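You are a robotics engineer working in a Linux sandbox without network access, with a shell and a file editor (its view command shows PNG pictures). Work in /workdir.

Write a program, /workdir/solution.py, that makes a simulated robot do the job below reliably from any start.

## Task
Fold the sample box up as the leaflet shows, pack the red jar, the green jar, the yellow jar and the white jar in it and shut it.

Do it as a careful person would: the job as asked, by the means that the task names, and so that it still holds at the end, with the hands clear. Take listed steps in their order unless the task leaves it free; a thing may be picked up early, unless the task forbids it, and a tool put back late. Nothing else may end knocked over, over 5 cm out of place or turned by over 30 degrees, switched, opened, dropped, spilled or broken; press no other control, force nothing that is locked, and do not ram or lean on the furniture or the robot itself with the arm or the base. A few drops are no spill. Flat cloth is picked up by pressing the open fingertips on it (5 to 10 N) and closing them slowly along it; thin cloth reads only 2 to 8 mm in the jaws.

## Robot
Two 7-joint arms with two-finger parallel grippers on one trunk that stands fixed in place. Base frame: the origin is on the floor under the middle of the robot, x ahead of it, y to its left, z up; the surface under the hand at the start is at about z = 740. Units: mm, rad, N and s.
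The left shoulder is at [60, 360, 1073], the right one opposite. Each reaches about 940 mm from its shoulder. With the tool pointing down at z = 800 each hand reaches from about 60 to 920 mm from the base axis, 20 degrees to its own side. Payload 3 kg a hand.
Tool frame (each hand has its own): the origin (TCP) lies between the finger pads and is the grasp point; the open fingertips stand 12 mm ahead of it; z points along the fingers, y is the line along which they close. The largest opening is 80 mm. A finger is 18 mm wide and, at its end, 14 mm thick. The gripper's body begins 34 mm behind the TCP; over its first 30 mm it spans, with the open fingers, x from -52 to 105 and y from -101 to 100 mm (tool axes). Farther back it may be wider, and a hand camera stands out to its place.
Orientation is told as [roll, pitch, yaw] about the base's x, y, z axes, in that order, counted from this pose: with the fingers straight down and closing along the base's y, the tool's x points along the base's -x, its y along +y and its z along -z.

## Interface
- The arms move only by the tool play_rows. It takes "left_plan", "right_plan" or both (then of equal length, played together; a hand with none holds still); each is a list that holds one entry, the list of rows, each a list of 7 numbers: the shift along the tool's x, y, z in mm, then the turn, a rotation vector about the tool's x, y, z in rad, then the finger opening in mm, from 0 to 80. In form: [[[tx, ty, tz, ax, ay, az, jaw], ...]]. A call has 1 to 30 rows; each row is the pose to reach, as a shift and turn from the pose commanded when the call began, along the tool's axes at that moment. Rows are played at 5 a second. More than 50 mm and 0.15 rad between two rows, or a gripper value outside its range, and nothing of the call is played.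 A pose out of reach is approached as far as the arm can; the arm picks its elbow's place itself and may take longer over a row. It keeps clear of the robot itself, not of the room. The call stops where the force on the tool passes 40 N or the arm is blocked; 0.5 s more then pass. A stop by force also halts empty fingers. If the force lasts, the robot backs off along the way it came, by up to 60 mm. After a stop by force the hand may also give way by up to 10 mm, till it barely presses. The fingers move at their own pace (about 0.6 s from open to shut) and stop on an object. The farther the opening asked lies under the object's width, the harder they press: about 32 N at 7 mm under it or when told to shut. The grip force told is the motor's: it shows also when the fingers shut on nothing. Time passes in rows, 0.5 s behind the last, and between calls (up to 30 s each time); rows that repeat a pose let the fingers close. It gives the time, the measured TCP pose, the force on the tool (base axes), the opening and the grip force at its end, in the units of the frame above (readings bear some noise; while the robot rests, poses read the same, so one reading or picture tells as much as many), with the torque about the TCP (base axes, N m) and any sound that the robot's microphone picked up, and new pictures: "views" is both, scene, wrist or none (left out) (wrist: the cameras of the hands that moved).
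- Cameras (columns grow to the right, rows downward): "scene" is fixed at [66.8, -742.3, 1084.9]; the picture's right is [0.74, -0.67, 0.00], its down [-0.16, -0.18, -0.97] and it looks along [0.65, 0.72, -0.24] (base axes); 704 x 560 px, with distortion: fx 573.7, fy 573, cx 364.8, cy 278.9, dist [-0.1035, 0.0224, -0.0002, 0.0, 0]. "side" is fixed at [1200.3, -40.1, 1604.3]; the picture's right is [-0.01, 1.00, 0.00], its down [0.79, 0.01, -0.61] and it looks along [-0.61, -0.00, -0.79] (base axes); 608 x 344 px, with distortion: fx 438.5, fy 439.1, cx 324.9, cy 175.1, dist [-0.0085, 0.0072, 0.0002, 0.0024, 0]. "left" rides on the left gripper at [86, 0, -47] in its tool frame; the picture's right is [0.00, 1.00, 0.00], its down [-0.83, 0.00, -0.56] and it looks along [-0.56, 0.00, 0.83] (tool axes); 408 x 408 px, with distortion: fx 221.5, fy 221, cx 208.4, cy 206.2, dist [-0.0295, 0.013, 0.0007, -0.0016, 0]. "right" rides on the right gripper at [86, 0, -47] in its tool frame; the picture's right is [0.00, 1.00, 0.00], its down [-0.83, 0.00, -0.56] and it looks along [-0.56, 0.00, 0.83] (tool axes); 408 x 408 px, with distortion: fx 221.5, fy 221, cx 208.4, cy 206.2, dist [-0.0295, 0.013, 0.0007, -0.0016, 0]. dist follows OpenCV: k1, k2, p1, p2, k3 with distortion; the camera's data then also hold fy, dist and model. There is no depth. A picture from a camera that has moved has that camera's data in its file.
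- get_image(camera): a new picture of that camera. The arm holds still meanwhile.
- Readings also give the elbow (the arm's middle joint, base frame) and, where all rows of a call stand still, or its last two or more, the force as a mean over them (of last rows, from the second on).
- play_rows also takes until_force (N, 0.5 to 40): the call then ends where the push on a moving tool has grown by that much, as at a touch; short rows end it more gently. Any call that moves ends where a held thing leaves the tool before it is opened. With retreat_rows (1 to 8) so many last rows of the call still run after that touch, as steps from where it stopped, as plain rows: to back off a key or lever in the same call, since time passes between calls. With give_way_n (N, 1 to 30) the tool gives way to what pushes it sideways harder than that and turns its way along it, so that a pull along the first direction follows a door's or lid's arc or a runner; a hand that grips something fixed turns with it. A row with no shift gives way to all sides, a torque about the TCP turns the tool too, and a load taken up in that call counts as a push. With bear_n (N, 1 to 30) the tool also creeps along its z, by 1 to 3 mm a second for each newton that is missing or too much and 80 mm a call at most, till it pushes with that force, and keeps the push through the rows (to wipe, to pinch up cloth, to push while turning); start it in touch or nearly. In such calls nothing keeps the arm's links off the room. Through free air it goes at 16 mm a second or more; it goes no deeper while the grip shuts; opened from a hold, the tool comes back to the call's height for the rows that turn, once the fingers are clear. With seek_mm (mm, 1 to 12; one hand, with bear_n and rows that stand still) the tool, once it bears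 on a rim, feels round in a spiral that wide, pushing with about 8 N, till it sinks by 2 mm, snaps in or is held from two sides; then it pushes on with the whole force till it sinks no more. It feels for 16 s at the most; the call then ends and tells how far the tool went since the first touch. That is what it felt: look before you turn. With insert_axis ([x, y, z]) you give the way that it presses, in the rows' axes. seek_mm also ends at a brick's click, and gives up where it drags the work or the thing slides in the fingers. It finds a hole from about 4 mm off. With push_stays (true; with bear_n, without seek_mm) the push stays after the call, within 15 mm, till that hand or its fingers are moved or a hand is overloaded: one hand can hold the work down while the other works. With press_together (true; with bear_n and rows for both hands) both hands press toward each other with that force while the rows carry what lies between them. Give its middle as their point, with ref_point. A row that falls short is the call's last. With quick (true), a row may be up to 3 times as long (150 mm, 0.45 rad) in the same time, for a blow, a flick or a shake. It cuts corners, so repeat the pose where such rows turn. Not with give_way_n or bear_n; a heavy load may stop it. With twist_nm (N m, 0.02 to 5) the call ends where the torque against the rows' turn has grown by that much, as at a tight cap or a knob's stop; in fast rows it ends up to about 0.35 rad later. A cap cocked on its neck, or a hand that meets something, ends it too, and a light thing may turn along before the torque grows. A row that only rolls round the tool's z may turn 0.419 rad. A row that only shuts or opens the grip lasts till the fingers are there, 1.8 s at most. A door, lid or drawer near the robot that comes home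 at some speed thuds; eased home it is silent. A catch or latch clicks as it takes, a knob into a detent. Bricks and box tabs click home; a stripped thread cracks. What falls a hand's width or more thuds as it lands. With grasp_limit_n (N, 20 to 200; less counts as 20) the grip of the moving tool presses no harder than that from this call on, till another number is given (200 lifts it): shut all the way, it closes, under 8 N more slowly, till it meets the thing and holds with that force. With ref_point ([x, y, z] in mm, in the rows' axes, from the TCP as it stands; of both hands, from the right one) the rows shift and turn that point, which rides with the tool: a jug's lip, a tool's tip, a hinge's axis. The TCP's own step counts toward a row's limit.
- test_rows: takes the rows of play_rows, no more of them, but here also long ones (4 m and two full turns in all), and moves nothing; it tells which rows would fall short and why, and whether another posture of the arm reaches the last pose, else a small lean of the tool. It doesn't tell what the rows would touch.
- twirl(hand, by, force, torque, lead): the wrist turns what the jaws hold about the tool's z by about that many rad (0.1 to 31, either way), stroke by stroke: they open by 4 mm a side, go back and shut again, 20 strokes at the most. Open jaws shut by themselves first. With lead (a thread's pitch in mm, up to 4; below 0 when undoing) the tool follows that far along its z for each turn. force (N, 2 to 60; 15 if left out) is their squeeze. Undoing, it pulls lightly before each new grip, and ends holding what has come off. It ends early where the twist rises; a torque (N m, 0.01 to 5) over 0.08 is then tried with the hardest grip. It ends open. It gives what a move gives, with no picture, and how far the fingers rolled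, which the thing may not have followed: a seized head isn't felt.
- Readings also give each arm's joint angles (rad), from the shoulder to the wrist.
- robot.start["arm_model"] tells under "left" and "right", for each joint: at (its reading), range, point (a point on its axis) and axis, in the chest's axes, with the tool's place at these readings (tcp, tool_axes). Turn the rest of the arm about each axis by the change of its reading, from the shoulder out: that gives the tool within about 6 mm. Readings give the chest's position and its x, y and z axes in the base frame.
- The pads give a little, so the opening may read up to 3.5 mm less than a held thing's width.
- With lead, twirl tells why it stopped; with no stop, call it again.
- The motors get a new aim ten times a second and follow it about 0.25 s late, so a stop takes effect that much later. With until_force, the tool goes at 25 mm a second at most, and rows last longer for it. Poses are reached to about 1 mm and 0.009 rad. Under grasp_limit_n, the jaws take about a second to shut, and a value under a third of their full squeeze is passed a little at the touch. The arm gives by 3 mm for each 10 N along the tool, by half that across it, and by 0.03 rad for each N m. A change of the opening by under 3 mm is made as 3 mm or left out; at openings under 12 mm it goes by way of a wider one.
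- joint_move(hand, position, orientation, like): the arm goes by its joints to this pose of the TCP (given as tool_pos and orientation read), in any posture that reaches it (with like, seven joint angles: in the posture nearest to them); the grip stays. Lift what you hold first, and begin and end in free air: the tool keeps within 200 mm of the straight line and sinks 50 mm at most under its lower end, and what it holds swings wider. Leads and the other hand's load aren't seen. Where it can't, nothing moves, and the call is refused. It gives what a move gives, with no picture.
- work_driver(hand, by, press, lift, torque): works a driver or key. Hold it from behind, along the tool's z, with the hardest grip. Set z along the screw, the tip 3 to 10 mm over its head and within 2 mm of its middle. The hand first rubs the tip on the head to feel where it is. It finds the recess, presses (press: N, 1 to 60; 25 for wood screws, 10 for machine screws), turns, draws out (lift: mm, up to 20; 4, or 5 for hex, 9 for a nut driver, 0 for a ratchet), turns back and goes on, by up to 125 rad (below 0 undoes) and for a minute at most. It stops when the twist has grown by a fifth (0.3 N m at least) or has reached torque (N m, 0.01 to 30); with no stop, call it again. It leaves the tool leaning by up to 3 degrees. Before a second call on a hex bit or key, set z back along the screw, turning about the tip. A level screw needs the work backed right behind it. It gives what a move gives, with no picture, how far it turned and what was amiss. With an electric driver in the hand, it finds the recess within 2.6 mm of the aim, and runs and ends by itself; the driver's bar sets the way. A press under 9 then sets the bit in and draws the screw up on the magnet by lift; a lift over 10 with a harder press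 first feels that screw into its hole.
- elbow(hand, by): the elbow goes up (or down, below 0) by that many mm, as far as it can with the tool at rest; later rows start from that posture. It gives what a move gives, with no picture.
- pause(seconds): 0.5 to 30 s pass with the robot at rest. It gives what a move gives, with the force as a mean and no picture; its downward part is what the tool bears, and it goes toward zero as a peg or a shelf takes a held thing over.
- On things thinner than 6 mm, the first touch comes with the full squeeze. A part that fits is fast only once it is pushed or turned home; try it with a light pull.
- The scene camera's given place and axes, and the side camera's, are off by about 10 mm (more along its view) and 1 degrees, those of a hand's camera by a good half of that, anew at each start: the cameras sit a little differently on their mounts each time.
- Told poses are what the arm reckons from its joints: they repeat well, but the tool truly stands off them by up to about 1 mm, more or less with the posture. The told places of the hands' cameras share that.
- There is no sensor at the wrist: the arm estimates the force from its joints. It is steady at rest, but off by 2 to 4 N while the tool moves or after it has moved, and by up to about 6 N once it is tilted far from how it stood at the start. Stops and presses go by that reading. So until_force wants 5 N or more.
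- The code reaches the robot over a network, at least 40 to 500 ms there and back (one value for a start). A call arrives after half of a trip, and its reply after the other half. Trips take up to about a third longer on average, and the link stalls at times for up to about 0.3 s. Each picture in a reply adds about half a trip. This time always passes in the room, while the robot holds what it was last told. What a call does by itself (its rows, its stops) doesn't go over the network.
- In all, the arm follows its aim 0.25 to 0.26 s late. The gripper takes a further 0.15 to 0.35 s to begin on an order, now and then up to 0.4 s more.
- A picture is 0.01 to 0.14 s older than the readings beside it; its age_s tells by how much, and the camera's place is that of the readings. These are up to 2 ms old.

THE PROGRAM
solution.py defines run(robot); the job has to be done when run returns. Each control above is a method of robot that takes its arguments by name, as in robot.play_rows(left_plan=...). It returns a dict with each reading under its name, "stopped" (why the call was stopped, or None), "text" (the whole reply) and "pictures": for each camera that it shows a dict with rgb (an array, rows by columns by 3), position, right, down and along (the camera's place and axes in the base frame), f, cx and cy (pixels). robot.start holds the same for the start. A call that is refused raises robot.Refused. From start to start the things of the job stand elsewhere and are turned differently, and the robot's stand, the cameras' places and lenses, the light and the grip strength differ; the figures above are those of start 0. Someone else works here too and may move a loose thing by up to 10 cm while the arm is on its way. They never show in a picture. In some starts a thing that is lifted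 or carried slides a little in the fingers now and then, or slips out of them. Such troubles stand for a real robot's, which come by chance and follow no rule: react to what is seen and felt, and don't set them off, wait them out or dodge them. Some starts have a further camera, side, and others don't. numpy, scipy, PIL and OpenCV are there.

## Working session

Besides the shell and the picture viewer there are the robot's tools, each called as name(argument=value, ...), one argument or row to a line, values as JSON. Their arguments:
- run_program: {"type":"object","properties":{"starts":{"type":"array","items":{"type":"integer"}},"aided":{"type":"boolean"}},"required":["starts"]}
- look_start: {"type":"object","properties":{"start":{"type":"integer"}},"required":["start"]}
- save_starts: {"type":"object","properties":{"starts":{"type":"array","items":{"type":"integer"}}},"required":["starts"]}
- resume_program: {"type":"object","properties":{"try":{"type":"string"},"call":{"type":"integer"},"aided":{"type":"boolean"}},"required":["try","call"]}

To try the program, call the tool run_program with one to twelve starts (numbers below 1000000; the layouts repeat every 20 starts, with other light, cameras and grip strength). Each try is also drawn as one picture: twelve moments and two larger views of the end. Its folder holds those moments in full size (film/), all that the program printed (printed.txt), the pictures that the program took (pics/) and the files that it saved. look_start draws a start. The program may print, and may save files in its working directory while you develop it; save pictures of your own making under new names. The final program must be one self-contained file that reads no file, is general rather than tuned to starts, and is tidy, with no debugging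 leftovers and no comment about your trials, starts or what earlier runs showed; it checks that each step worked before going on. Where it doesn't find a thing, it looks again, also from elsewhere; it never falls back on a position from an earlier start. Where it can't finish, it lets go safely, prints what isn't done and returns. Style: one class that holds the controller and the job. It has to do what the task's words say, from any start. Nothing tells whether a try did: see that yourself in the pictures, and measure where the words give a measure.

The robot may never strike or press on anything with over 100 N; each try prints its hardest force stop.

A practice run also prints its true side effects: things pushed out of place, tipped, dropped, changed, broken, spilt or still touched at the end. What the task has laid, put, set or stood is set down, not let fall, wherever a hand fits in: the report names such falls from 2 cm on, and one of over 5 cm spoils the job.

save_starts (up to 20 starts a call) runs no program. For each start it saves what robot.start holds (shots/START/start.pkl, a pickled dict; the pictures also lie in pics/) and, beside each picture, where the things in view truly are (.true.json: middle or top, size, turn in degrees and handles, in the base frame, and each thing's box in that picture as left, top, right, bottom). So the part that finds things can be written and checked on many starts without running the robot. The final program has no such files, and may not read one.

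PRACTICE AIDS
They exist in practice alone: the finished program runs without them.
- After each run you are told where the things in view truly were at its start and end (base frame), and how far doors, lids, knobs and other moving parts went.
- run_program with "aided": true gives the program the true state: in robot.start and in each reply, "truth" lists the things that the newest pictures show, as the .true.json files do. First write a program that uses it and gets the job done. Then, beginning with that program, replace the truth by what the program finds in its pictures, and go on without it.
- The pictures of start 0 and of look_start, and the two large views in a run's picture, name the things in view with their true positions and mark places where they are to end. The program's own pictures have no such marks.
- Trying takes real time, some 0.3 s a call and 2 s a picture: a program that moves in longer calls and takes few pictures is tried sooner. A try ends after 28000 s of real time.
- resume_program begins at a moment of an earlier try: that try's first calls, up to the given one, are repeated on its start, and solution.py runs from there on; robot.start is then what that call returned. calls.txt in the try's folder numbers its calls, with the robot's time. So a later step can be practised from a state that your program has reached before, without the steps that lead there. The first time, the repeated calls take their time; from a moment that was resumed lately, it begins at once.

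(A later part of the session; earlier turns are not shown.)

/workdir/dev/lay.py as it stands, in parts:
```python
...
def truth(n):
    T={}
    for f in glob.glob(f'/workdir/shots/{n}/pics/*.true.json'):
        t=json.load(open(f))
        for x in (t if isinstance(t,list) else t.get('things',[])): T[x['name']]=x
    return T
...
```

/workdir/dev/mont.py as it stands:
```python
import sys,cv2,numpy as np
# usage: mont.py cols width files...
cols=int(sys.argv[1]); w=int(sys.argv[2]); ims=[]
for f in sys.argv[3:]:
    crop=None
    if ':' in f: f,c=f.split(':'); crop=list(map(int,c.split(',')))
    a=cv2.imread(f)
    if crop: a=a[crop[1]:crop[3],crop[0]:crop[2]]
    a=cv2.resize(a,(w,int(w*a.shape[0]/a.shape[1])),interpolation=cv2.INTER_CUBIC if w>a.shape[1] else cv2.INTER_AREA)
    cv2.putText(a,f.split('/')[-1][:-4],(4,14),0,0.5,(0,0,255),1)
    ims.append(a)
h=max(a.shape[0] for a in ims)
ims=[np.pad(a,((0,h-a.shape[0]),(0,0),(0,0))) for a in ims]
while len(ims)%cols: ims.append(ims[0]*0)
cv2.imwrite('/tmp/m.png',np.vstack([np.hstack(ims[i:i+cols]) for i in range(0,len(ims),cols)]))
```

```bash
cd /workdir; ls; ls dev; cat dev/lib.py
```

```text
dev
pics
runs
shots
solution.py
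start0
L
LL
arm.py
clr.py
e1.py
e10.py
e11.py
e12.py
e13.py
e14.py
e2.py
e3.py
e4.py
e5.py
e6.py
e7.py
e8.py
e9.py
lay.py
lib.py
mont.py
vis.py
import numpy as np, cv2, time
from scipy.spatial.transform import Rotation as Rot
np.set_printoptions(precision=1, suppress=True, linewidth=200)
R0 = np.diag([-1., 1., -1.])
def rx(d): return Rot.from_euler('x', d, degrees=True).as_matrix()
def ry(d): return Rot.from_euler('y', d, degrees=True).as_matrix()
def rz(d): return Rot.from_euler('z', d, degrees=True).as_matrix()
def log(*a):
    open('log.txt','a').write(' '.join(map(str,a))+'\n')
def fm(v,n=1): return '('+','.join(f'{x+0:.{n}f}' for x in v)+')'
def V(*a): return np.array(a, float)
SHORT = {'left side':'Ls','right side':'Rs','left front ear':'Lfe','right front ear':'Rfe','left back ear':'Lbe','right back ear':'Rbe','front wall':'fw','wall top':'top','inner wall':'in','back wall':'bw','lid':'lid','left lid wing':'Lw','right lid wing':'Rw','lid flap':'flap'}
class Dev:
    def __init__(s, robot):
        s.r = robot; s.last = robot.start; s.cmd = {}; s.jaw = {}; s.T = {}; s.n = 0
        s.note(robot.start)
        for h in ('left', 'right'):
            s.cmd[h] = s.meas(h); s.jaw[h] = float(np.clip(s.last[h + '_gripper_width'], 0, 80))
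    def note(s, r):
        s.last = {**s.last, **r}
        s.seen = set()
        open('q.txt','a').write(' '.join(map(str,[s.n,*s.last['left_joint angles'],*s.last['right_joint angles']]))+'\n')
        for t in r.get('truth', []) or []:
            s.T[t['name']] = t; s.seen.add(t['name'])
        return r
    def meas(s, h):
        return np.array(s.last[h + '_tool_pos'], float), Rot.from_euler('xyz', s.last[h + '_orientation']).as_matrix() @ R0
    def box(s):
        b = s.T['sample box']
        a = b['yaw']
        s.bp = V(b['centre'][0], b['centre'][1], 740); s.bR = rz(a)
        if 'sample box lid' in s.seen and 'sample box front wall' in s.seen and abs(s.T['sample box back wall']['now'])<5:
            d = np.array(s.T['sample box lid']['pivot']) - np.array(s.T['sample box front wall']['pivot'])
            s.bR = rz((np.degrees(np.arctan2(d[1], d[0])) - 90 - a + 180) % 360 / 2 - 90 + a)
        return s.bp, s.bR
    def W(s, p, R=None):
        return s.bp + s.bR @ np.array(p, float) if R is None else (s.bp + s.bR @ np.array(p, float), s.bR @ R)
    def rows(s, h, way):
        p0, Rr = s.cmd[h]
        return [[*map(float, Rr.T @ (p - p0)), *map(float, Rot.from_matrix(Rr.T @ R).as_rotvec()), float(j)] for p, R, j in way]
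    def go(s, left=None, right=None, step=40, turn=0.14, views='none', hold=0, **kw):
        """left/right: lists of (p,R,jaw) in base frame; same length or length 1"""
        ws = {h: (w if isinstance(w, list) else [w]) for h, w in (('left', left), ('right', right)) if w is not None}
        n = max(len(w) for w in ws.values())
        out = {h: [] for h in ws}; cur = {h: (*s.cmd[h], s.jaw[h]) for h in ws}
        for i in range(n):
            k = 1; tg = {}
            for h, w in ws.items():
                p, R, j = w[min(i, len(w) - 1)]
                tg[h] = (np.array(p, float), R, cur[h][2] if j is None else j)
                k = max(k, int(np.ceil(np.linalg.norm(tg[h][0] - cur[h][0]) / step)), int(np.ceil(Rot.from_matrix(cur[h][1].T @ R).magnitude() / turn)))
            for h in ws:
                rv = Rot.from_matrix(cur[h][1].T @ tg[h][1]).as_rotvec()
                for m in range(1, k + 1):
                    f = m / k
                    out[h].append((cur[h][0] + f * (tg[h][0] - cur[h][0]), cur[h][1] @ Rot.from_rotvec(rv * f).as_matrix(), cur[h][2] + f * (tg[h][2] - cur[h][2])))
                cur[h] = tg[h]
        for h in ws: out[h] += [out[h][-1]] * hold
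        N = len(next(iter(out.values())))
        for a in range(0, N, 30):
            prev = dict(s.cmd)
            args = {h + '_plan': [s.rows(h, out[h][a:a + 30])] for h in ws}
            r = s.note(s.r.play_rows(views=views if a + 30 >= N else 'none', **args, **kw)); s.n += 1
            for h in ws:
                p, R, j = out[h][a:a + 30][-1]
                s.cmd[h] = (p, R); s.jaw[h] = j
                if r['stopped'] and "row's line" in r['stopped']:
                    pts = [prev[h]] + [w[:2] for w in out[h][a:a + 30]]; m = s.meas(h)[0]; best = None
                    for (pa, Ra), (pb, Rb) in zip(pts, pts[1:]):
                        f = np.clip((m - pa) @ (pb - pa) / max((pb - pa) @ (pb - pa), 1e-9), 0, 1); q = pa + f * (pb - pa)
                        if best is None or np.linalg.norm(q - m) < np.linalg.norm(best[0] - m): best = (q, Ra @ Rot.from_rotvec(f * Rot.from_matrix(Ra.T @ Rb).as_rotvec()).as_matrix())
                    s.cmd[h] = best
                elif r['stopped'] or kw.get('bear_n') or kw.get('give_way_n'): s.cmd[h] = s.meas(h)
                elif np.linalg.norm(s.meas(h)[0] - p) > 8: log('  SHORT', h, s.meas(h)[0] - p, r['text'][:300].split('t:')[0])
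            if r['stopped']:
                log('  stopped:', r['stopped'][:110])
                if 'passed its limit' in r['stopped'] or 'blocked' in r['stopped']: raise SystemExit
                break
        return r
    def pic(s, cam, name=None):
        r = s.note(s.r.get_image(camera=cam)); s.n += 1
        if name: cv2.imwrite(name + '.png', r['pictures'][cam]['rgb'][..., ::-1])
        return r['pictures'][cam]
    def show(s, tag):
        b = s.T['sample box']
        a = ' '.join(f"{v}={s.T['sample box '+k]['now']:.0f}" for k, v in SHORT.items() if 'sample box ' + k in s.seen and abs(s.T['sample box '+k]['now'])>0.5)
        o = f"[{s.n}] {tag}: box {fm(s.bR.T @ (np.array(b['centre']) - s.bp),0)} y{b['yaw']:.0f} t{b['tilt']} | {a} |"
        for h in ('left', 'right'):
            p = s.bR.T @ (s.meas(h)[0] - s.bp)
            if p[2] < 160: o += f" {h[0].upper()} {fm(p)} F{fm(s.bR.T @ np.array(s.last[h + '_wrist_force']),0)}" + (f" w{s.last[h+'_gripper_width']:.0f}" if s.last[h+'_gripper_width']>1 else '')
        log(o)
D = np.diag([1., -1., -1.])
def tip(d, P, R, off=(0,0,12), jaw=None):
    """pose that puts the tool point off at box point P"""
    p, Rw = d.W(V(*P) - R @ V(*off), R)
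    return (p, Rw, jaw)
def low(R, jaw=0):
    """lowest fingertip corner in tool axes"""
    c = [V(a*9, b*(jaw/2+14), 12) for a in (-1,1) for b in (-1,1)]
    z = np.array([(R@k)[2] for k in c]); return np.mean([k for k,zz in zip(c,z) if zz < z.min()+0.3], 0)
def hold(d, h, P, R, N=18, jaw=0, z=3):
    o = low(R, jaw)
    d.go(**{h: tip(d,(P[0],P[1],z+5),R,o,jaw)}, step=20)
    d.go(**{h: tip(d,(P[0],P[1],z-6),R,o)}, until_force=5, step=1.2)
    p,Rw = d.cmd[h]
    d.go(**{h: (p-V(0,0,1.5),Rw,jaw)}, step=0.5)
    d.go(**{h: (*d.cmd[h],jaw)}, hold=4, bear_n=N, push_stays=True, insert_axis=list(Rw.T@V(0,0,-1))); d.show('hold')
Z=V(0,0,1)
def ang(d,n): return d.T['sample box '+n]['now']
def rebox(d):
    b=d.T['sample box']; d.bp=V(b['centre'][0],b['centre'][1],740); d.bR=rz(b['yaw'])
def boxpt(d,h,o):
    p,R=d.cmd[h]; return d.bR.T@(p+R@V(*o)-d.bp)
def wait(d,s): d.note(d.r.pause(seconds=s))
def face(R,u):
    """bottom edge of the closed fingers that leads toward -u"""
    t=-(R.T@u)
    return V(9*np.sign(t[0]),0,12) if abs(t[0])>abs(t[1]) else V(0,14*np.sign(t[1]),12)
def lift_edge(d,h,E,u,L,R,top=38,pre=4.5,dwell=3):
    E=V(*E); u=V(*u); o=face(R,u); g=lambda P,**k: d.go(**{h:tip(d,P,R,o,0)},**k)
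    g(E+u*8+Z*30); g(E+u*8+Z*4,step=10)
    g(E+u*8-Z*2,step=1,until_force=5); z=boxpt(d,h,o)[2]+0.7
    g(E+u*8+Z*z,step=1)
    g(E-u*8+Z*z,step=1.2,until_force=6); P=boxpt(d,h,o); d.show(f'edge {fm(P)}')
    H=P-u*L
    w=[tip(d,P-u*pre,R,o)]
    d.go(**{h:w},step=2)
    w=[tip(d,H+(L-pre-0.06*a)*(u*np.cos(np.radians(a))+Z*np.sin(np.radians(a))),R,o) for a in np.arange(2,top+.1,3)]
    d.go(**{h:w},step=8,hold=int(dwell*5)); d.show('lifted')
    P=boxpt(d,h,o); g(P+u*22+Z*4,step=8); d.show('off')
def overfold(d,h,H,u,L,R,a0,a1,r=43,dwell=6,w_=Z):
    H=V(*H); u=V(*u); o=face(R,u); g=lambda P,**k: d.go(**{h:tip(d,P,R,o,0)},**k)
    g(H+u*(L+8)+Z*25); g(H+u*(L+8)+Z*1,step=6)
    w=[]
    for a in np.arange(a0,a1+.1,(a1-a0)/np.ceil((a1-a0)/6)):
        t=np.radians(a); e=u*np.cos(t)+Z*np.sin(t); n=u*np.sin(t)-Z*np.cos(t)
        if a<90:
            c=H+L*e+1.5*n; P=c-Z*min(c[2]-2.5,L-r)
        else: P=H+r*e+1.5*n
        w.append(tip(d,P,R,o))
    d.go(**{h:w},step=10); d.show('over'); wait(d,dwell)
    d.go(**{h:w[::-2][:6]},step=14); P=boxpt(d,h,o); g(P+u*10+Z*30); d.show('rest')
def raise2(d,h,H,u,L,R,a0,a1,dwell=4,r=43):
    H=V(*H); u=V(*u); o=face(R,u); g=lambda P,**k: d.go(**{h:tip(d,P,R,o,0)},**k)
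    def pt(a):
        t=np.radians(a); e=u*np.cos(t)+Z*np.sin(t); n=u*np.sin(t)-Z*np.cos(t)
        if a<90:
            c=H+L*e+1.5*n; return c-Z*min(c[2]-2.5,np.interp(a,[10,30,90],[6,10,L-r]))
        return H+r*e+1.5*n
    P=pt(a0); g(P+u*10+Z*40); g(P+u*10,step=8)
    w=[tip(d,pt(a),R,o) for a in np.linspace(a0,a1,int((a1-a0)/6)+2)]
    d.go(**{h:w},step=10); d.show('over'); wait(d,dwell)
    d.go(**{h:[tip(d,pt(a),R,o) for a in np.linspace(a1,0.45*a1,6)]},step=14); P=boxpt(d,h,o); g(P+u*6+Z*45); d.show('rest')
def ear(d,h,sx,sy,R,a1=150,z=30,r=42,dwell=6,lean=6):
    H=V(sx*(86.5+lean),sy*73.2,z); X=V(sx,0,0); Y=V(0,sy,0)
    def pt(a):
        t=np.radians(a); e=Y*np.cos(t)-X*np.sin(t); n=X*np.cos(t)+Y*np.sin(t); k=R.T@n
        return H+r*e+n*(1.5+9*abs(k[0])+15*abs(k[1]))
    g=lambda P,**k: d.go(**{h:tip(d,P,R,jaw=0)},**k)
    g(pt(-15)+Z*50); g(pt(-15),step=15)
    d.go(**{h:[tip(d,pt(a),R) for a in np.linspace(-5,a1,16)]},step=12); d.show('ear over'); wait(d,dwell)
    d.go(**{h:[tip(d,pt(a),R) for a in np.linspace(a1,75,7)]},step=14); g(pt(75)+Z*50); d.show('ear rest')
def off(d,h,dz=40):
    p,R=d.meas(h); d.cmd[h]=(p,R); d.go(**{h:(p+Z*dz,R,None)},step=15)
def lean(lx,ly): return Rot.from_rotvec(np.radians([-ly,lx,0])).as_matrix()
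CORN=np.array([[a*9,b*14,0] for a in (-1,1) for b in (-1,1)],float)
def off(d,h,dz=40):
    p,R=d.meas(h); d.cmd[h]=(p,R); d.go(**{h:(p+Z*(dz+10),R,None)},step=15); d.cmd[h]=d.meas(h)
def ear2(d,h,sx,sy,a1=150,r=38,dwell=6,dbg=False,R_=D):
    X=V(sx,0,0); Y=V(0,sy,0)
    def pt(a,up=0):
        t=np.radians(a); e=Y*np.cos(t)-X*np.sin(t); n=X*np.cos(t)+Y*np.sin(t)
        R=lean(sx*np.interp(a,[45,100],[17,0]),sy*np.interp(a,[-10,40],[8,16]))@R_; c=CORN@R.T
        z=np.interp(a,[30,60,100],[5,9,18])
        T=V(sx*88,sy*73.2,z+up-c[:,2].min())+r*e+n*(1.5-(c@n).min())
        return tip(d,T,R,jaw=0)
    d.go(**{h:pt(-18,70)}); d.go(**{h:pt(-18)},step=15)
    if dbg:
        for a in np.linspace(0,a1,11): d.go(**{h:[pt(a-7),pt(a)]},step=12); d.show(f'a{a:.0f}')
    else: d.go(**{h:[pt(a) for a in np.linspace(-5,a1,20)]},step=12); d.show('ear over')
    wait(d,dwell)
    d.go(**{h:[pt(a) for a in np.linspace(a1,72,7)]},step=14); d.go(**{h:pt(72,70)}); d.pic('side'); d.show('ear rest')
def pinch_side(d,h,sx,Yp,R_,ly,a0=77,zt=32):
    H=V(sx*86.5,Yp,1.5)
    def ps(a,up=0,jaw=None):
        T=lean(sx*(90-a),0); R=T@lean(0,ly)@R_
        return tip(d,H+T@V(0,0,zt-1.5)-R[:,2]*up,R,jaw=jaw)
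    d.go(**{h:ps(a0,70,36)}); d.go(**{h:ps(a0,0,36)},step=15); d.go(**{h:ps(a0,0,0)},hold=5); d.show('pinched')
    d.go(**{h:[ps(a) for a in np.linspace(a0,89,5)]},hold=2); d.show('upright')
```

```bash
cd /workdir; for f in e8 e9 e10 e11 e12 e13 e14; do echo "#### $f"; cat dev/$f.py; done
```

```text
#### e8
def run(robot):
    d = Dev(robot); d.box()
    RL = rx(12) @ rz(-90) @ D
    RR = rz(90) @ D
    d.go(left=tip(d,(0,-20,80),rz(-90)@D,(0,0,12),80), right=tip(d,(100,170,120),RR,jaw=0))
    hold(d,'left',(0,-20),rz(-90)@D,N=8,jaw=80)
    p,R=d.cmd['left']
    d.go(left=(p+d.bR@V(30,55,0),R,80),step=4,bear_n=8); d.show('dragged')
    d.go(left=tip(d,(30,0,30),rz(-90)@D,(0,0,12),80),step=10)
    d.pic('side'); d.box()
    hold(d,'left',(0,-60),RL,N=25,jaw=80)
    d.go(right=tip(d,(155,55,60),RR,jaw=0))
    lift_edge(d,'right',(140,55,0),(1,0,0),53.5,RR)
    d.go(right=[tip(d,(155,110,80),RR,jaw=0),tip(d,(-155,110,80),RR,jaw=0),tip(d,(-155,55,60),RR,jaw=0)])
    lift_edge(d,'right',(-140,55,0),(-1,0,0),53.5,RR)
    d.pic('side')
#### e9
def run(robot):
    d = Dev(robot); d.pic('side'); d.box(); d.jaw.update(left=80,right=0)
    RL = rx(12) @ rz(-90) @ D
    RR = rz(90) @ D
    raise2(d,'right',(-86.5,55,1.5),(-1,0,0),53.5,RR,12,62)
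    d.go(right=[tip(d,(-130,110,90),RR,jaw=0),tip(d,(155,110,90),RR,jaw=0)])
    raise2(d,'right',(86.5,55,1.5),(1,0,0),53.5,RR,12,62)
    off(d,'left',30); d.go(left=tip(d,(0,-165,30),RL,low(RL,80)))
    rebox(d)
    hold(d,'left',(0,-165),RL,N=20,jaw=80)
    raise2(d,'right',(86.5,0,1.5),(1,0,0),53.5,RR,30,138,dwell=7)
    d.go(right=tip(d,(-130,0,90),RR,jaw=0))
    raise2(d,'right',(-86.5,0,1.5),(-1,0,0),53.5,RR,30,138,dwell=7)
    d.pic('side'); rebox(d)
    ear(d,'right',-1,1,D)
    ear(d,'right',1,1,D)
    RH=rx(-12)@rz(90)@D
    d.go(right=tip(d,(0,170,60),RH,low(RH,80),80))
    hold(d,'right',(0,170),RH,N=20,jaw=80)
    off(d,'left',90); rebox(d)
    d.go(left=tip(d,(0,-130,90),D,jaw=0))
    ear(d,'left',-1,-1,D)
    ear(d,'left',1,-1,D)
    d.pic('side'); d.show('end'); d.pic('scene')
#### e10
def run(robot):
    d = Dev(robot); d.pic('side'); d.box(); rebox(d); d.jaw.update(left=80,right=0)
    ear2(d,'right',-1,1,dbg=True)
    ear2(d,'right',1,1)
    RH=rx(-12)@rz(90)@D
    d.go(right=tip(d,(0,170,60),RH,low(RH,80),80))
    hold(d,'right',(0,170),RH,N=20,jaw=80)
    off(d,'left',90); rebox(d)
    d.go(left=tip(d,(0,-130,90),D,jaw=0))
    ear2(d,'left',-1,-1)
    ear2(d,'left',1,-1)
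    d.pic('side'); d.show('end'); d.pic('scene')
#### e11
def run(robot):
    d = Dev(robot); d.pic('side'); d.box(); rebox(d); d.jaw.update(left=0,right=0)
    J=56
    h='left'; R=D; u=V(0,-1,0); o=V(0,-J/2-14,12); E=V(48,-192,0); g=lambda P,**k: d.go(**{h:tip(d,P,R,o,J)},**k)
    g(E+u*8+Z*30); g(E+u*8+Z*4,step=10)
    g(E+u*8-Z*2,step=1,until_force=5); z=boxpt(d,h,o)[2]+0.7
    g(E+u*8+Z*z,step=1)
    g(E-u*8+Z*z,step=1.2,until_force=5); P=boxpt(d,h,o); d.show(f'edge {fm(P)}')
    H=V(48,-76.5,z); L=-P[1]-76.5
    arc=lambda a,r: H+r*(u*np.cos(np.radians(a))+Z*np.sin(np.radians(a)))
    g(arc(0,L-2),step=2); d.show('pre')
    for A in ([2,4,6,8],[10,12,14,16],[19,22,25,28],[31,34,37,40],[44,48,52,55]):
        d.go(left=[tip(d,arc(a,L-2-0.1*a),R,o) for a in A],step=8); d.show(f'a{A[-1]}')
    for y,z in [(-125,89),(-110,91),(-92,94),(-76,97),(-62,97),(-50,93),(-40,86),(-30,76),(-24,68),(-20,61)]:
        g(V(np.interp(y,[-130,-40],[48,0]),y,z),step=5); d.show(f'p{y},{z}')
        if y in(-125,-76,-40,-20): d.pic('side')
    d.pic('scene'); d.pic('left')
#### e12
def run(robot):
    d = Dev(robot); d.pic('side'); d.box(); rebox(d); d.jaw.update(left=56,right=0)
    J=56
    h='left'; R=D; u=V(0,-1,0); o=V(0,-J/2-14,12); g=lambda P,**k: d.go(**{h:tip(d,P,R,o,J)},**k)
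    g(V(48,-205,70)); g(V(48,-200,14),step=12)
    H=V(48,-76.5,1.5)
    arc=lambda a,r: H+r*(u*np.cos(np.radians(a))+Z*np.sin(np.radians(a)))
    for A in ([16,20,24,28],[32,36,40,44],[48,52,56,60],[64,68,72]):
        d.go(left=[tip(d,arc(a,114-0.05*a)-Z*17,R,o) for a in A],step=8); d.show(f'a{A[-1]}')
    for y,z in [(-92,94),(-76,97),(-62,97),(-50,93),(-40,86),(-30,76),(-24,68),(-20,61)]:
        g(V(np.interp(y,[-110,-40],[48,0]),y,z),step=5); d.show(f'p{y},{z}')
        if y in(-76,-40,-20): d.pic('side')
    d.pic('scene'); d.pic('left')
#### e13
def run(robot):
    d = Dev(robot); d.pic('side'); d.box(); rebox(d); d.jaw.update(left=56,right=0); d.bp=d.bp+d.bR@V(0,-2,0)
    for a in [8,16,24,32,40,48,56,64]:
        s=np.interp(a,[8,56],[38,46])
        t=np.radians(a); y=-73+s*np.cos(t)+2*np.sin(t); z=56-s*np.sin(t)+2*np.cos(t)
        yo=-78.5-np.interp(a,[16,32],[10,0]); J=y-yo
        r=d.go(left=tip(d,(0,(y+yo)/2,z),D,jaw=J),step=3,hold=2)
        if a>30: d.show(f'd{a} J{J:.0f}')
    for J in (23,19,15,11,0):
        r=d.go(left=tip(d,(0,-78.5+max(J,10)/2,z+(27-max(J,10))*0.08),D,jaw=J),step=3,hold=3); d.show(f'J{J}'); log(r['left_gripper_force'],[l for l in r['text'].split('\n') if 'sound' in l or 'click' in l or 'heard' in l])
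    if r['left_gripper_width']>12:
        p,R=d.cmd['left']
        for a in (6,12,0,-6,0):
            r=d.go(left=(p,d.bR@rx(a)@D,0),hold=2); d.show(f'tilt{a}'); log([l for l in r['text'].split('\n') if 'sound' in l or 'click' in l or 'heard' in l])
    d.pic('side'); d.pic('left'); wait(d,3)
    d.go(left=(*d.cmd['left'],40),hold=4); d.show('open')
    p,R=d.cmd['left']; d.go(left=(p+Z*90,R,40)); 
    p,R=d.cmd['right']; d.go(right=(p,R,36),hold=4); d.go(right=(p-R[:,2]*90,R,36))
    d.pic('side'); d.show('end'); d.pic('left')
#### e14
def run(robot):
    d = Dev(robot); d.pic('side'); d.box(); rebox(d); d.jaw.update(left=40,right=36)
    RR=rz(90)@D; RL=lean(0,-6)@rz(-90)@D; RP=lean(0,8)@RR
    d.go(right=tip(d,(150,240,110),RP,jaw=0))
    d.go(left=[tip(d,(0,0,110),RL,jaw=50),tip(d,(0,155,80),RL,jaw=50)])
    hold(d,'left',(0,155),RL,N=25,jaw=50)
    for sx in (1,-1):
        d.go(right=[tip(d,(sx*140,270,80),RP,jaw=0),tip(d,(sx*140,238,50),RP,jaw=0)])
        lift_edge(d,'right',(sx*122,238,0),(sx,0,0),40,RP,top=42,pre=4)
        raise2(d,'right',(sx*82,238,1.5),(sx,0,0),40,RP,14,130,dwell=6,r=31)
        d.go(right=tip(d,(sx*120,270,80),RP,jaw=0)); d.pic('side')
    d.go(right=tip(d,(0,335,60),D,jaw=0))
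    lift_edge(d,'right',(0,316.5,0),(0,1,0),44,D,top=42,pre=4)
    d.go(right=tip(d,(0,335,50),RP,jaw=0))
    raise2(d,'right',(0,272.5,1.5),(0,1,0),44,RP,14,150,dwell=6,r=33)
    d.pic('side'); d.show('end'); d.pic('scene')
```

View /workdir/start0/pics/000_scene.png

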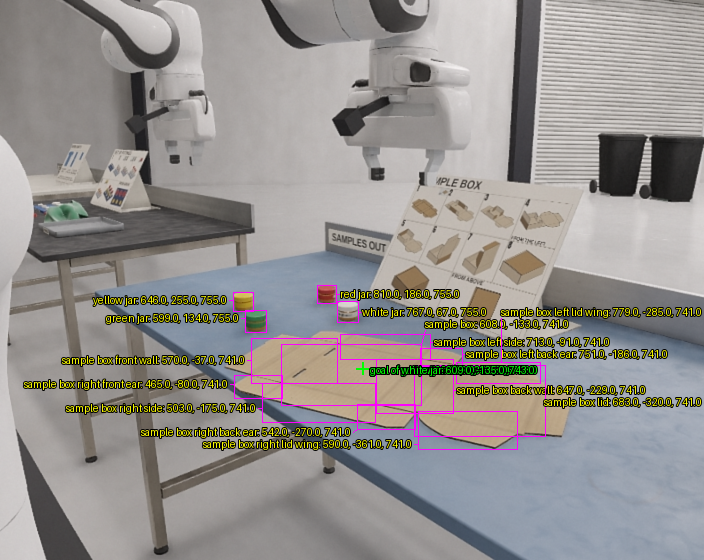

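```bash
cd /workdir; ls runs; ls runs/002_start2 runs/002_start2/pics; ls pics; cat dev/vis.py dev/lay.py dev/arm.py dev/clr.py; cat dev/L dev/LL
```

```text
002_start2
003_start2
004_start2
005_start2
006_start2
007_start2
008_start2
009_start2
010_start2
011_start2
012_start2
013_start2
014_start2
015_start2
016_start2
017_start2
018_start2
019_start2
020_start2
021_start2
022_start2
023_start2
024_start2
025_start2
026_start2
027_start2
runs/002_start2:
calls.txt
film
film.png
pics
printed.txt
solution.py

runs/002_start2/pics:
000_left.json
000_left.png
000_right.json
000_right.png
000_scene.json
000_scene.png
000_side.json
000_side.png
001_right.json
001_right.png
002_right.json
002_right.png
003_right.json
003_right.png
005_right.json
005_right.png
006_right.json
006_right.png
007_right.json
007_right.png
010_left.json
010_left.png
010_right.json
010_right.png
010_scene.json
010_scene.png
012_right.json
012_right.png
015_right.json
015_right.png
import cv2,json,numpy as np
def load(f):
    c=json.load(open(f[:-4]+'.json')); c['rgb']=cv2.imread(f)[...,::-1].copy()
    for k in ('position','right','down','along','dist'): c[k]=np.array(c[k],float)
    return c
def proj(c,P):
    q=(P-c['position'])@np.stack([c['right'],c['down'],c['along']],1)
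    x,y=q[...,0]/q[...,2],q[...,1]/q[...,2]; k1,k2,p1,p2,k3=c['dist']; r=x*x+y*y; g=1+k1*r+k2*r*r+k3*r**3
    return np.stack([c['f']*(x*g+2*p1*x*y+p2*(r+2*x*x))+c['cx'],c['fy']*(y*g+p1*(r+2*y*y)+2*p2*x*y)+c['cy']],-1)
def rect(c,o,u,v,ur,vr,res):
    U,Vv=np.meshgrid(np.arange(*ur,res),np.arange(*vr,res))
    uv=proj(c,np.array(o,float)+U[...,None]*np.array(u,float)+Vv[...,None]*np.array(v,float)).astype(np.float32)
    return cv2.remap(c['rgb'],uv[...,0],uv[...,1],cv2.INTER_CUBIC)
def grid(im,ur,vr,res,st=20):
    im=im.copy()
    for u in range(int(np.ceil(ur[0]/st))*st,int(ur[1]),st):
        x=int((u-ur[0])/res); im[::3,x]=(255,0,0); cv2.putText(im,str(u),(x+1,10),0,0.33,(255,255,0),1)
    for v in range(int(np.ceil(vr[0]/st))*st,int(vr[1]),st):
        y=int((v-vr[0])/res); im[y,::3]=(255,0,0); cv2.putText(im,str(v),(1,y-1),0,0.33,(255,255,0),1)
    return im
import json,glob,numpy as np,cv2,sys,pickle
sys.path.insert(0,'/workdir/dev')
from vis import *
def truth(n):
    T={}
    for f in glob.glob(f'/workdir/shots/{n}/pics/*.true.json'):
        t=json.load(open(f))
        for x in (t if isinstance(t,list) else t.get('things',[])): T[x['name']]=x
    return T
HALF=[(0,-189),(31,-189),(31,-192),(64,-192),(64,-189),(81,-189),(83,-133),(87,-131),(128,-131),(138,-113),(138,-73),(140,-73),(140,73),(138,73),(138,113),(128,131),(87,131),(83,135),(95,143),(110,160),(122,182),(128,184),(128,250),(83,265),(83,272),(80,273),(68,316.5),(0,316.5)]
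OUT=np.array(HALF+[(-x,y) for x,y in HALF[::-1]],float)
if __name__=='__main__':
    tiles=[]
    for n in range(20):
        T=truth(n); res=4.5
        ims=[]
        acc=None
        for cam in ('scene','side','right','left'):
            f=f'/workdir/shots/{n}/pics/000_{cam}.png'
            try: c=load(f)
            except Exception: continue
            U,Vv=np.meshgrid(np.arange(700,-700,-res),np.arange(1200,100,-res)); P=np.stack([Vv,U,0*U+740],-1)
            uv=proj(c,P).astype(np.float32); q=(P-c['position']); ok=(q@c['along']>0.55*np.linalg.norm(q,axis=-1))
            im=cv2.remap(c['rgb'],uv[...,0],uv[...,1],cv2.INTER_LINEAR).astype(float)
            b=(im[...,2]>im[...,0]*1.2+5)&ok
            acc=b if acc is None else acc|b
        im=np.full(acc.shape+(3,),255,np.uint8); im[acc]=(255,210,170)
        px=lambda p:(int((700-p[1])/res),int((1200-p[0])/res))
        b=T['sample box']; a=np.radians(b['yaw']); R=np.array([[np.cos(a),-np.sin(a)],[np.sin(a),np.cos(a)]])
        cv2.fillPoly(im,[np.array([px(p) for p in OUT@R.T+b['centre'][:2]])],(90,150,200))
        s=''
        for j,col in (('red',(0,0,255)),('green',(0,160,0)),('yellow',(0,200,230)),('white',(90,90,90))):
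            if j+' jar' in T: cv2.circle(im,px(T[j+' jar']['centre']),4,col,-1)
        if 'box leaflet' in T:
            l=T['box leaflet']; a=np.radians(l['yaw']); R2=np.array([[np.cos(a),-np.sin(a)],[np.sin(a),np.cos(a)]])
            cv2.polylines(im,[np.array([px(p) for p in np.array([[1,1],[1,-1],[-1,-1],[-1,1]])*np.array(l['size'][:2])/2@R2.T+l['centre'][:2]])],True,(0,0,0),1)
        cv2.circle(im,px((60,360)),int(790/res),(0,0,255),1); cv2.circle(im,px((60,-360)),int(790/res),(0,150,0),1); cv2.circle(im,px((60,-360)),int(300/res),(0,150,0),1)
        cv2.putText(im,f"{n}: {b['centre'][0]:.0f},{b['centre'][1]:.0f} y{b['yaw']%360:.0f}",(3,14),0,0.5,(0,0,0),1); cv2.rectangle(im,(0,0),im.shape[1::-1],(0,0,0))
        tiles.append(im)
    cv2.imwrite('/tmp/m.png',np.vstack([np.hstack(tiles[i:i+5]) for i in range(0,20,5)]))
import numpy as np
from scipy.spatial.transform import Rotation as Rot
DH=[(0,0,0),(0,0,-90),(0,316,90),(82.5,0,90),(-82.5,384,-90),(0,0,90),(88,0,90)]
LO=np.array([-2.86,-1.73,-2.86,-3.037,-2.86,0.017,-2.86]); HI=np.array([2.86,1.73,2.86,-0.105,2.86,3.717,2.86])
def panda(h,q):
    q=np.array(q,float); s=-1 if h=='left' else 1
    return np.array([s*q[0],q[1],s*q[2],-q[3],s*q[4],np.pi-q[5],s*q[6]+np.pi/4])
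def told(h,p):
    s=-1 if h=='left' else 1
    return np.array([s*p[0],p[1],s*p[2],-p[3],s*p[4],np.pi-p[5],s*(p[6]-np.pi/4)])
def fk(h,p):
    T=np.eye(4); T[:3,3]=(60,360 if h=='left' else -360,1073); out=[]
    for (a,d,al),t in zip(DH,p):
        ca,sa,c,s=np.cos(np.radians(al)),np.sin(np.radians(al)),np.cos(t),np.sin(t)
        T=T@np.array([[c,-s,0,a],[s*ca,c*ca,-sa,-d*sa],[s*sa,c*sa,ca,d*ca],[0,0,0,1]]); out.append(T)
    E=np.eye(4); E[:3,:3]=Rot.from_euler('z',135,degrees=True).as_matrix(); E[2,3]=207
    out.append(T@E); return out
SPH={0:[(0,0,-120,62),(0,0,-200,70),(0,0,-290,85),(0,-30,0,55),(0,-75,0,55)],1:[(0,0,30,55),(0,0,75,55),(0,-120,0,57),(0,-170,0,57)],
 2:[(0,0,-60,52),(0,0,-100,58),(80,60,0,52),(80,20,0,52)],3:[(0,0,20,52),(0,0,60,52),(-80,95,0,56),(-80,60,0,52)],
 4:[(0,30,0,50),(0,82,0,48),(0,0,-220,55),(0,52,-180,42),(0,80,-140,30),(0,85,-110,30),(0,90,-80,32),(0,92,-50,36)],
 5:[(0,0,0,48),(45,0,0,48),(88,35,0,45),(88,0,0,45),(88,-20,0,45)],6:[(0,0,75,45),(35,35,82,28),(48,48,85,24)],
 7:[(0,y,z,27) for y in(-75,-38,0,38,75) for z in(-60,-78)]+[(-35,0,-65,22),(88,0,-60,22),(50,0,-85,14),(0,0,0,14),(0,0,-20,24)]}
def spheres(h,p):
    F=fk(h,p); o=[]
    for k,L in SPH.items():
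        L=np.array(L,float); o.append(np.c_[L[:,:3]@F[k][:3,:3].T+F[k][:3,3],L[:,3],np.full(len(L),k+1)])
    return np.vstack(o)
def gap(pl,pr):
    a,b=spheres('left',pl),spheres('right',pr)
    D=np.linalg.norm(a[:,None,:3]-b[None,:,:3],axis=-1)-a[:,None,3]-b[None,:,3]; i,j=np.unravel_index(D.argmin(),D.shape)
    return D[i,j],int(a[i,4]),int(b[j,4])
def ik(h,P,R,p0,bias=0.0,it=60):
    p=np.array(p0,float)
    for i in range(it):
        F=fk(h,p); T=F[-1]; e=np.r_[(P-T[:3,3])/300,Rot.from_matrix(R@T[:3,:3].T).as_rotvec()]
        J=np.array([np.r_[np.cross(f[:3,2],T[:3,3]-f[:3,3])/300,f[:3,2]] for f in F[:7]]).T
        Ji=J.T@np.linalg.inv(J@J.T+1e-3*np.eye(6)); n=np.linalg.norm(e)
        dq=Ji@(e*min(1,0.3/max(n,1e-9)))
        if bias: dq+=(np.eye(7)-Ji@J)@(np.array([0,0,-p[2],0,0,0,0])*bias)*(i<it-10)
        p=np.clip(p+dq,LO,HI)
        if n<1e-4 and not bias: break
    return p,np.linalg.norm(e[:3])*300
if __name__=='__main__':
    import sys
    np.set_printoptions(precision=2,suppress=True,linewidth=200)
    for r in np.loadtxt(sys.argv[1]):
        pl,pr=panda('left',r[1:8]),panda('right',r[8:15])
        print(int(r[0]),'L',pl,fk('left',pl)[-1][:3,3].round(),'R',pr,fk('right',pr)[-1][:3,3].round(),'%.0f %d %d'%gap(pl,pr))
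import sys; sys.path.insert(0,'/workdir/dev')
from arm import *
def rz(d): return Rot.from_euler('z', d, degrees=True).as_matrix()
def lean(lx,ly): return Rot.from_rotvec(np.radians([-ly,lx,0])).as_matrix()
D=np.diag([1.,-1,-1]); V=lambda *a:np.array(a,float)
def sol(h,B,P,R,sw=0):
    bR=rz(B[2]); p=V(B[0],B[1],740)+bR@(V(*P)-R@V(0,0,12)); Rw=bR@R
    sy=360 if h=='left' else -360; az=np.arctan2(p[1]-sy,p[0]-60)
    yaw=np.arctan2(-Rw[1,0],-Rw[0,0]); s=sw if h=='left' else -sw
    q0=V(az,0.6,0,-1.9,0,2.5,az-yaw+np.pi/4)
    q,e=ik(h,p,Rw,q0,bias=0.3,it=30)
    if sw:
        for i in range(6):
            q[2]+=0.6*(s-q[2]); q,e=ik(h,p,Rw,q,it=10)
    return q,e
def ev(B,L,Rs,sw=0):
    ql,el=sol('left',B,*L,sw); best=(1e9,); em=0
    for R in Rs:
        qr,er=sol('right',B,*R,sw); g=gap(ql,qr); em=max(em,er)
        if g[0]<best[0]: best=(*g,R[0][0])
    return '%4.0f(%d,%d,%4d)'%best+('L!' if el>2 else '  ')+('R!' if em>2 else '  ')
if __name__=='__main__':
    Bs=[(450,-60,180),(460,-200,180),(530,-230,180),(600,-230,180),(600,-40,180),(460,80,180),(600,0,180)]
    print(Bs)
    for sw in (0,0.4):
      for l1,l2 in((12,0),(12,12),(20,12)):
        print('S1',sw,l1,l2,*[ev(B,((0,-60,3),lean(0,-l1)@rz(-90)@D),[((x,55,z),lean(0,l2)@rz(90)@D) for x,z in((154,1),(130,45),(-130,45),(-154,1))],sw) for B in Bs])
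      for l1,l2 in((6,8),(6,20),(15,20)):
        print('S4',sw,l1,l2,*[ev(B,((0,160,3),lean(0,-l1)@rz(-90)@D),[((x,240,z),lean(0,l2)@rz(90)@D) for x,z in((136,1),(96,33),(70,27),(0,60),(-70,27),(-136,1))],sw) for B in Bs])
      print('S3',sw,*[ev(B,((0,-60,40),D),[((86,40,32),lean(0,30)@rz(90)@D)],sw) for B in Bs])
#!/bin/bash
d=$(ls -d /workdir/runs/* | tail -1); echo $d; cat $d/log.txt $d/*/log.txt 2>/dev/null
#!/bin/bash
/workdir/dev/L | sed 's/Ls=8[89] Rs=[89][09] //; s/Lfe=90 //; s/Rfe=90 //; s/fw=90 //; s/Lbe=8. //; s/Rbe=8. //; s/ R (.*) F/ R F/; s/: the force on the tool changed.*//; s/ y-179 t0//'
```

```bash
cd /workdir; python3 - <<'E'
import sys; sys.path.insert(0,'dev')
from vis import *
import glob
from lay import truth
T=truth(2)
for k,v in T.items(): print(k,{a:b for a,b in v.items() if a not in('name','box')})
E
python3 dev/mont.py 3 500 runs/002_start2/pics/00[5-7]_right.png runs/002_start2/pics/010_right.png runs/002_start2/pics/012_right.png runs/002_start2/pics/015_right.png
```

```text
sample box {'centre': [470.0, -57.0, 741.0], 'size': [173.0, 153.0, 3.0], 'yaw': 180.0, 'tilt': 0, 'foot_top_z': [740.0, 743.0]}
red jar {'centre': [502.0, 350.0, 755.0], 'size': [39.0, 39.0, 30.0], 'yaw': -162.0, 'tilt': 0, 'foot_top_z': [740.0, 770.0]}
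sample box inside {'top': [470.0, -58.0, 743.0], 'size': [146.0, 116.0], 'yaw': 180.0}
green jar {'centre': [417.0, 248.0, 755.0], 'size': [39.0, 39.0, 30.0], 'yaw': 177.0, 'tilt': 0, 'foot_top_z': [740.0, 770.0]}
yellow jar {'centre': [497.0, 210.0, 755.0], 'size': [39.0, 39.0, 30.0], 'yaw': -104.0, 'tilt': 0, 'foot_top_z': [740.0, 770.0]}
white jar {'centre': [342.0, 332.0, 755.0], 'size': [39.0, 39.0, 30.0], 'yaw': 156.0, 'tilt': 0, 'foot_top_z': [740.0, 770.0]}
box leaflet {'centre': [766.0, -203.0, 873.0], 'size': [420.0, 193.0, 265.0], 'yaw': -100.0, 'tilt': 0, 'foot_top_z': [740.0, 1005.0]}
sample box left side {'centre': [583.0, -57.0, 741.0], 'moves': 'turns', 'axis': [-0.01, -1.0, 0.0], 'pivot': [556.0, -57.0, 741.0], 'now': -0.0, 'shut_open': [90.0, 0.0]}
sample box left front ear {'centre': [584.0, 45.0, 741.0], 'handles': [[573.0, 68.0, 741.0]], 'moves': 'turns', 'axis': [1.0, -0.01, 0.0], 'pivot': [584.0, 16.0, 741.0], 'now': -0.0, 'shut_open': [90.0, 0.0]}
sample box left back ear {'centre': [582.0, -160.0, 741.0], 'handles': [[572.0, -183.0, 741.0]], 'moves': 'turns', 'axis': [-1.0, 0.01, 0.0], 'pivot': [583.0, -131.0, 741.0], 'now': 0.0, 'shut_open': [90.0, 0.0]}
sample box front wall {'centre': [471.0, 47.0, 741.0], 'moves': 'turns', 'axis': [1.0, -0.01, 0.0], 'pivot': [470.0, 20.0, 741.0], 'now': -0.0, 'shut_open': [90.0, 0.0]}
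sample box back wall {'centre': [469.0, -160.0, 741.0], 'moves': 'turns', 'axis': [-1.0, 0.01, 0.0], 'pivot': [469.0, -133.0, 741.0], 'now': -0.0, 'shut_open': [90.0, 0.0]}
sample box wall top {'centre': [471.0, 76.0, 741.0], 'moves': 'turns', 'axis': [1.0, -0.01, 0.0], 'pivot': [471.0, 73.0, 741.0], 'now': -0.0, 'shut_open': [90.0, 0.0]}
sample box inner wall {'centre': [471.0, 106.0, 741.0], 'handles': [[471.0, 124.0, 741.0]], 'moves': 'turns', 'axis': [1.0, -0.01, 0.0], 'pivot': [471.0, 80.0, 741.0], 'now': -0.0, 'shut_open': [90.0, 0.0]}
sample box left lid wing {'centre': [571.0, -262.0, 741.0], 'handles': [[588.0, -275.0, 741.0]], 'moves': 'turns', 'axis': [-0.01, -1.0, 0.0], 'pivot': [551.0, -259.0, 741.0], 'now': 0.0, 'shut_open': [90.0, 0.0]}
sample box lid {'centre': [469.0, -258.0, 741.0], 'moves': 'turns', 'axis': [-1.0, 0.01, 0.0], 'pivot': [469.0, -186.0, 741.0], 'now': 0.0, 'shut_open': [90.0, 0.0]}
```

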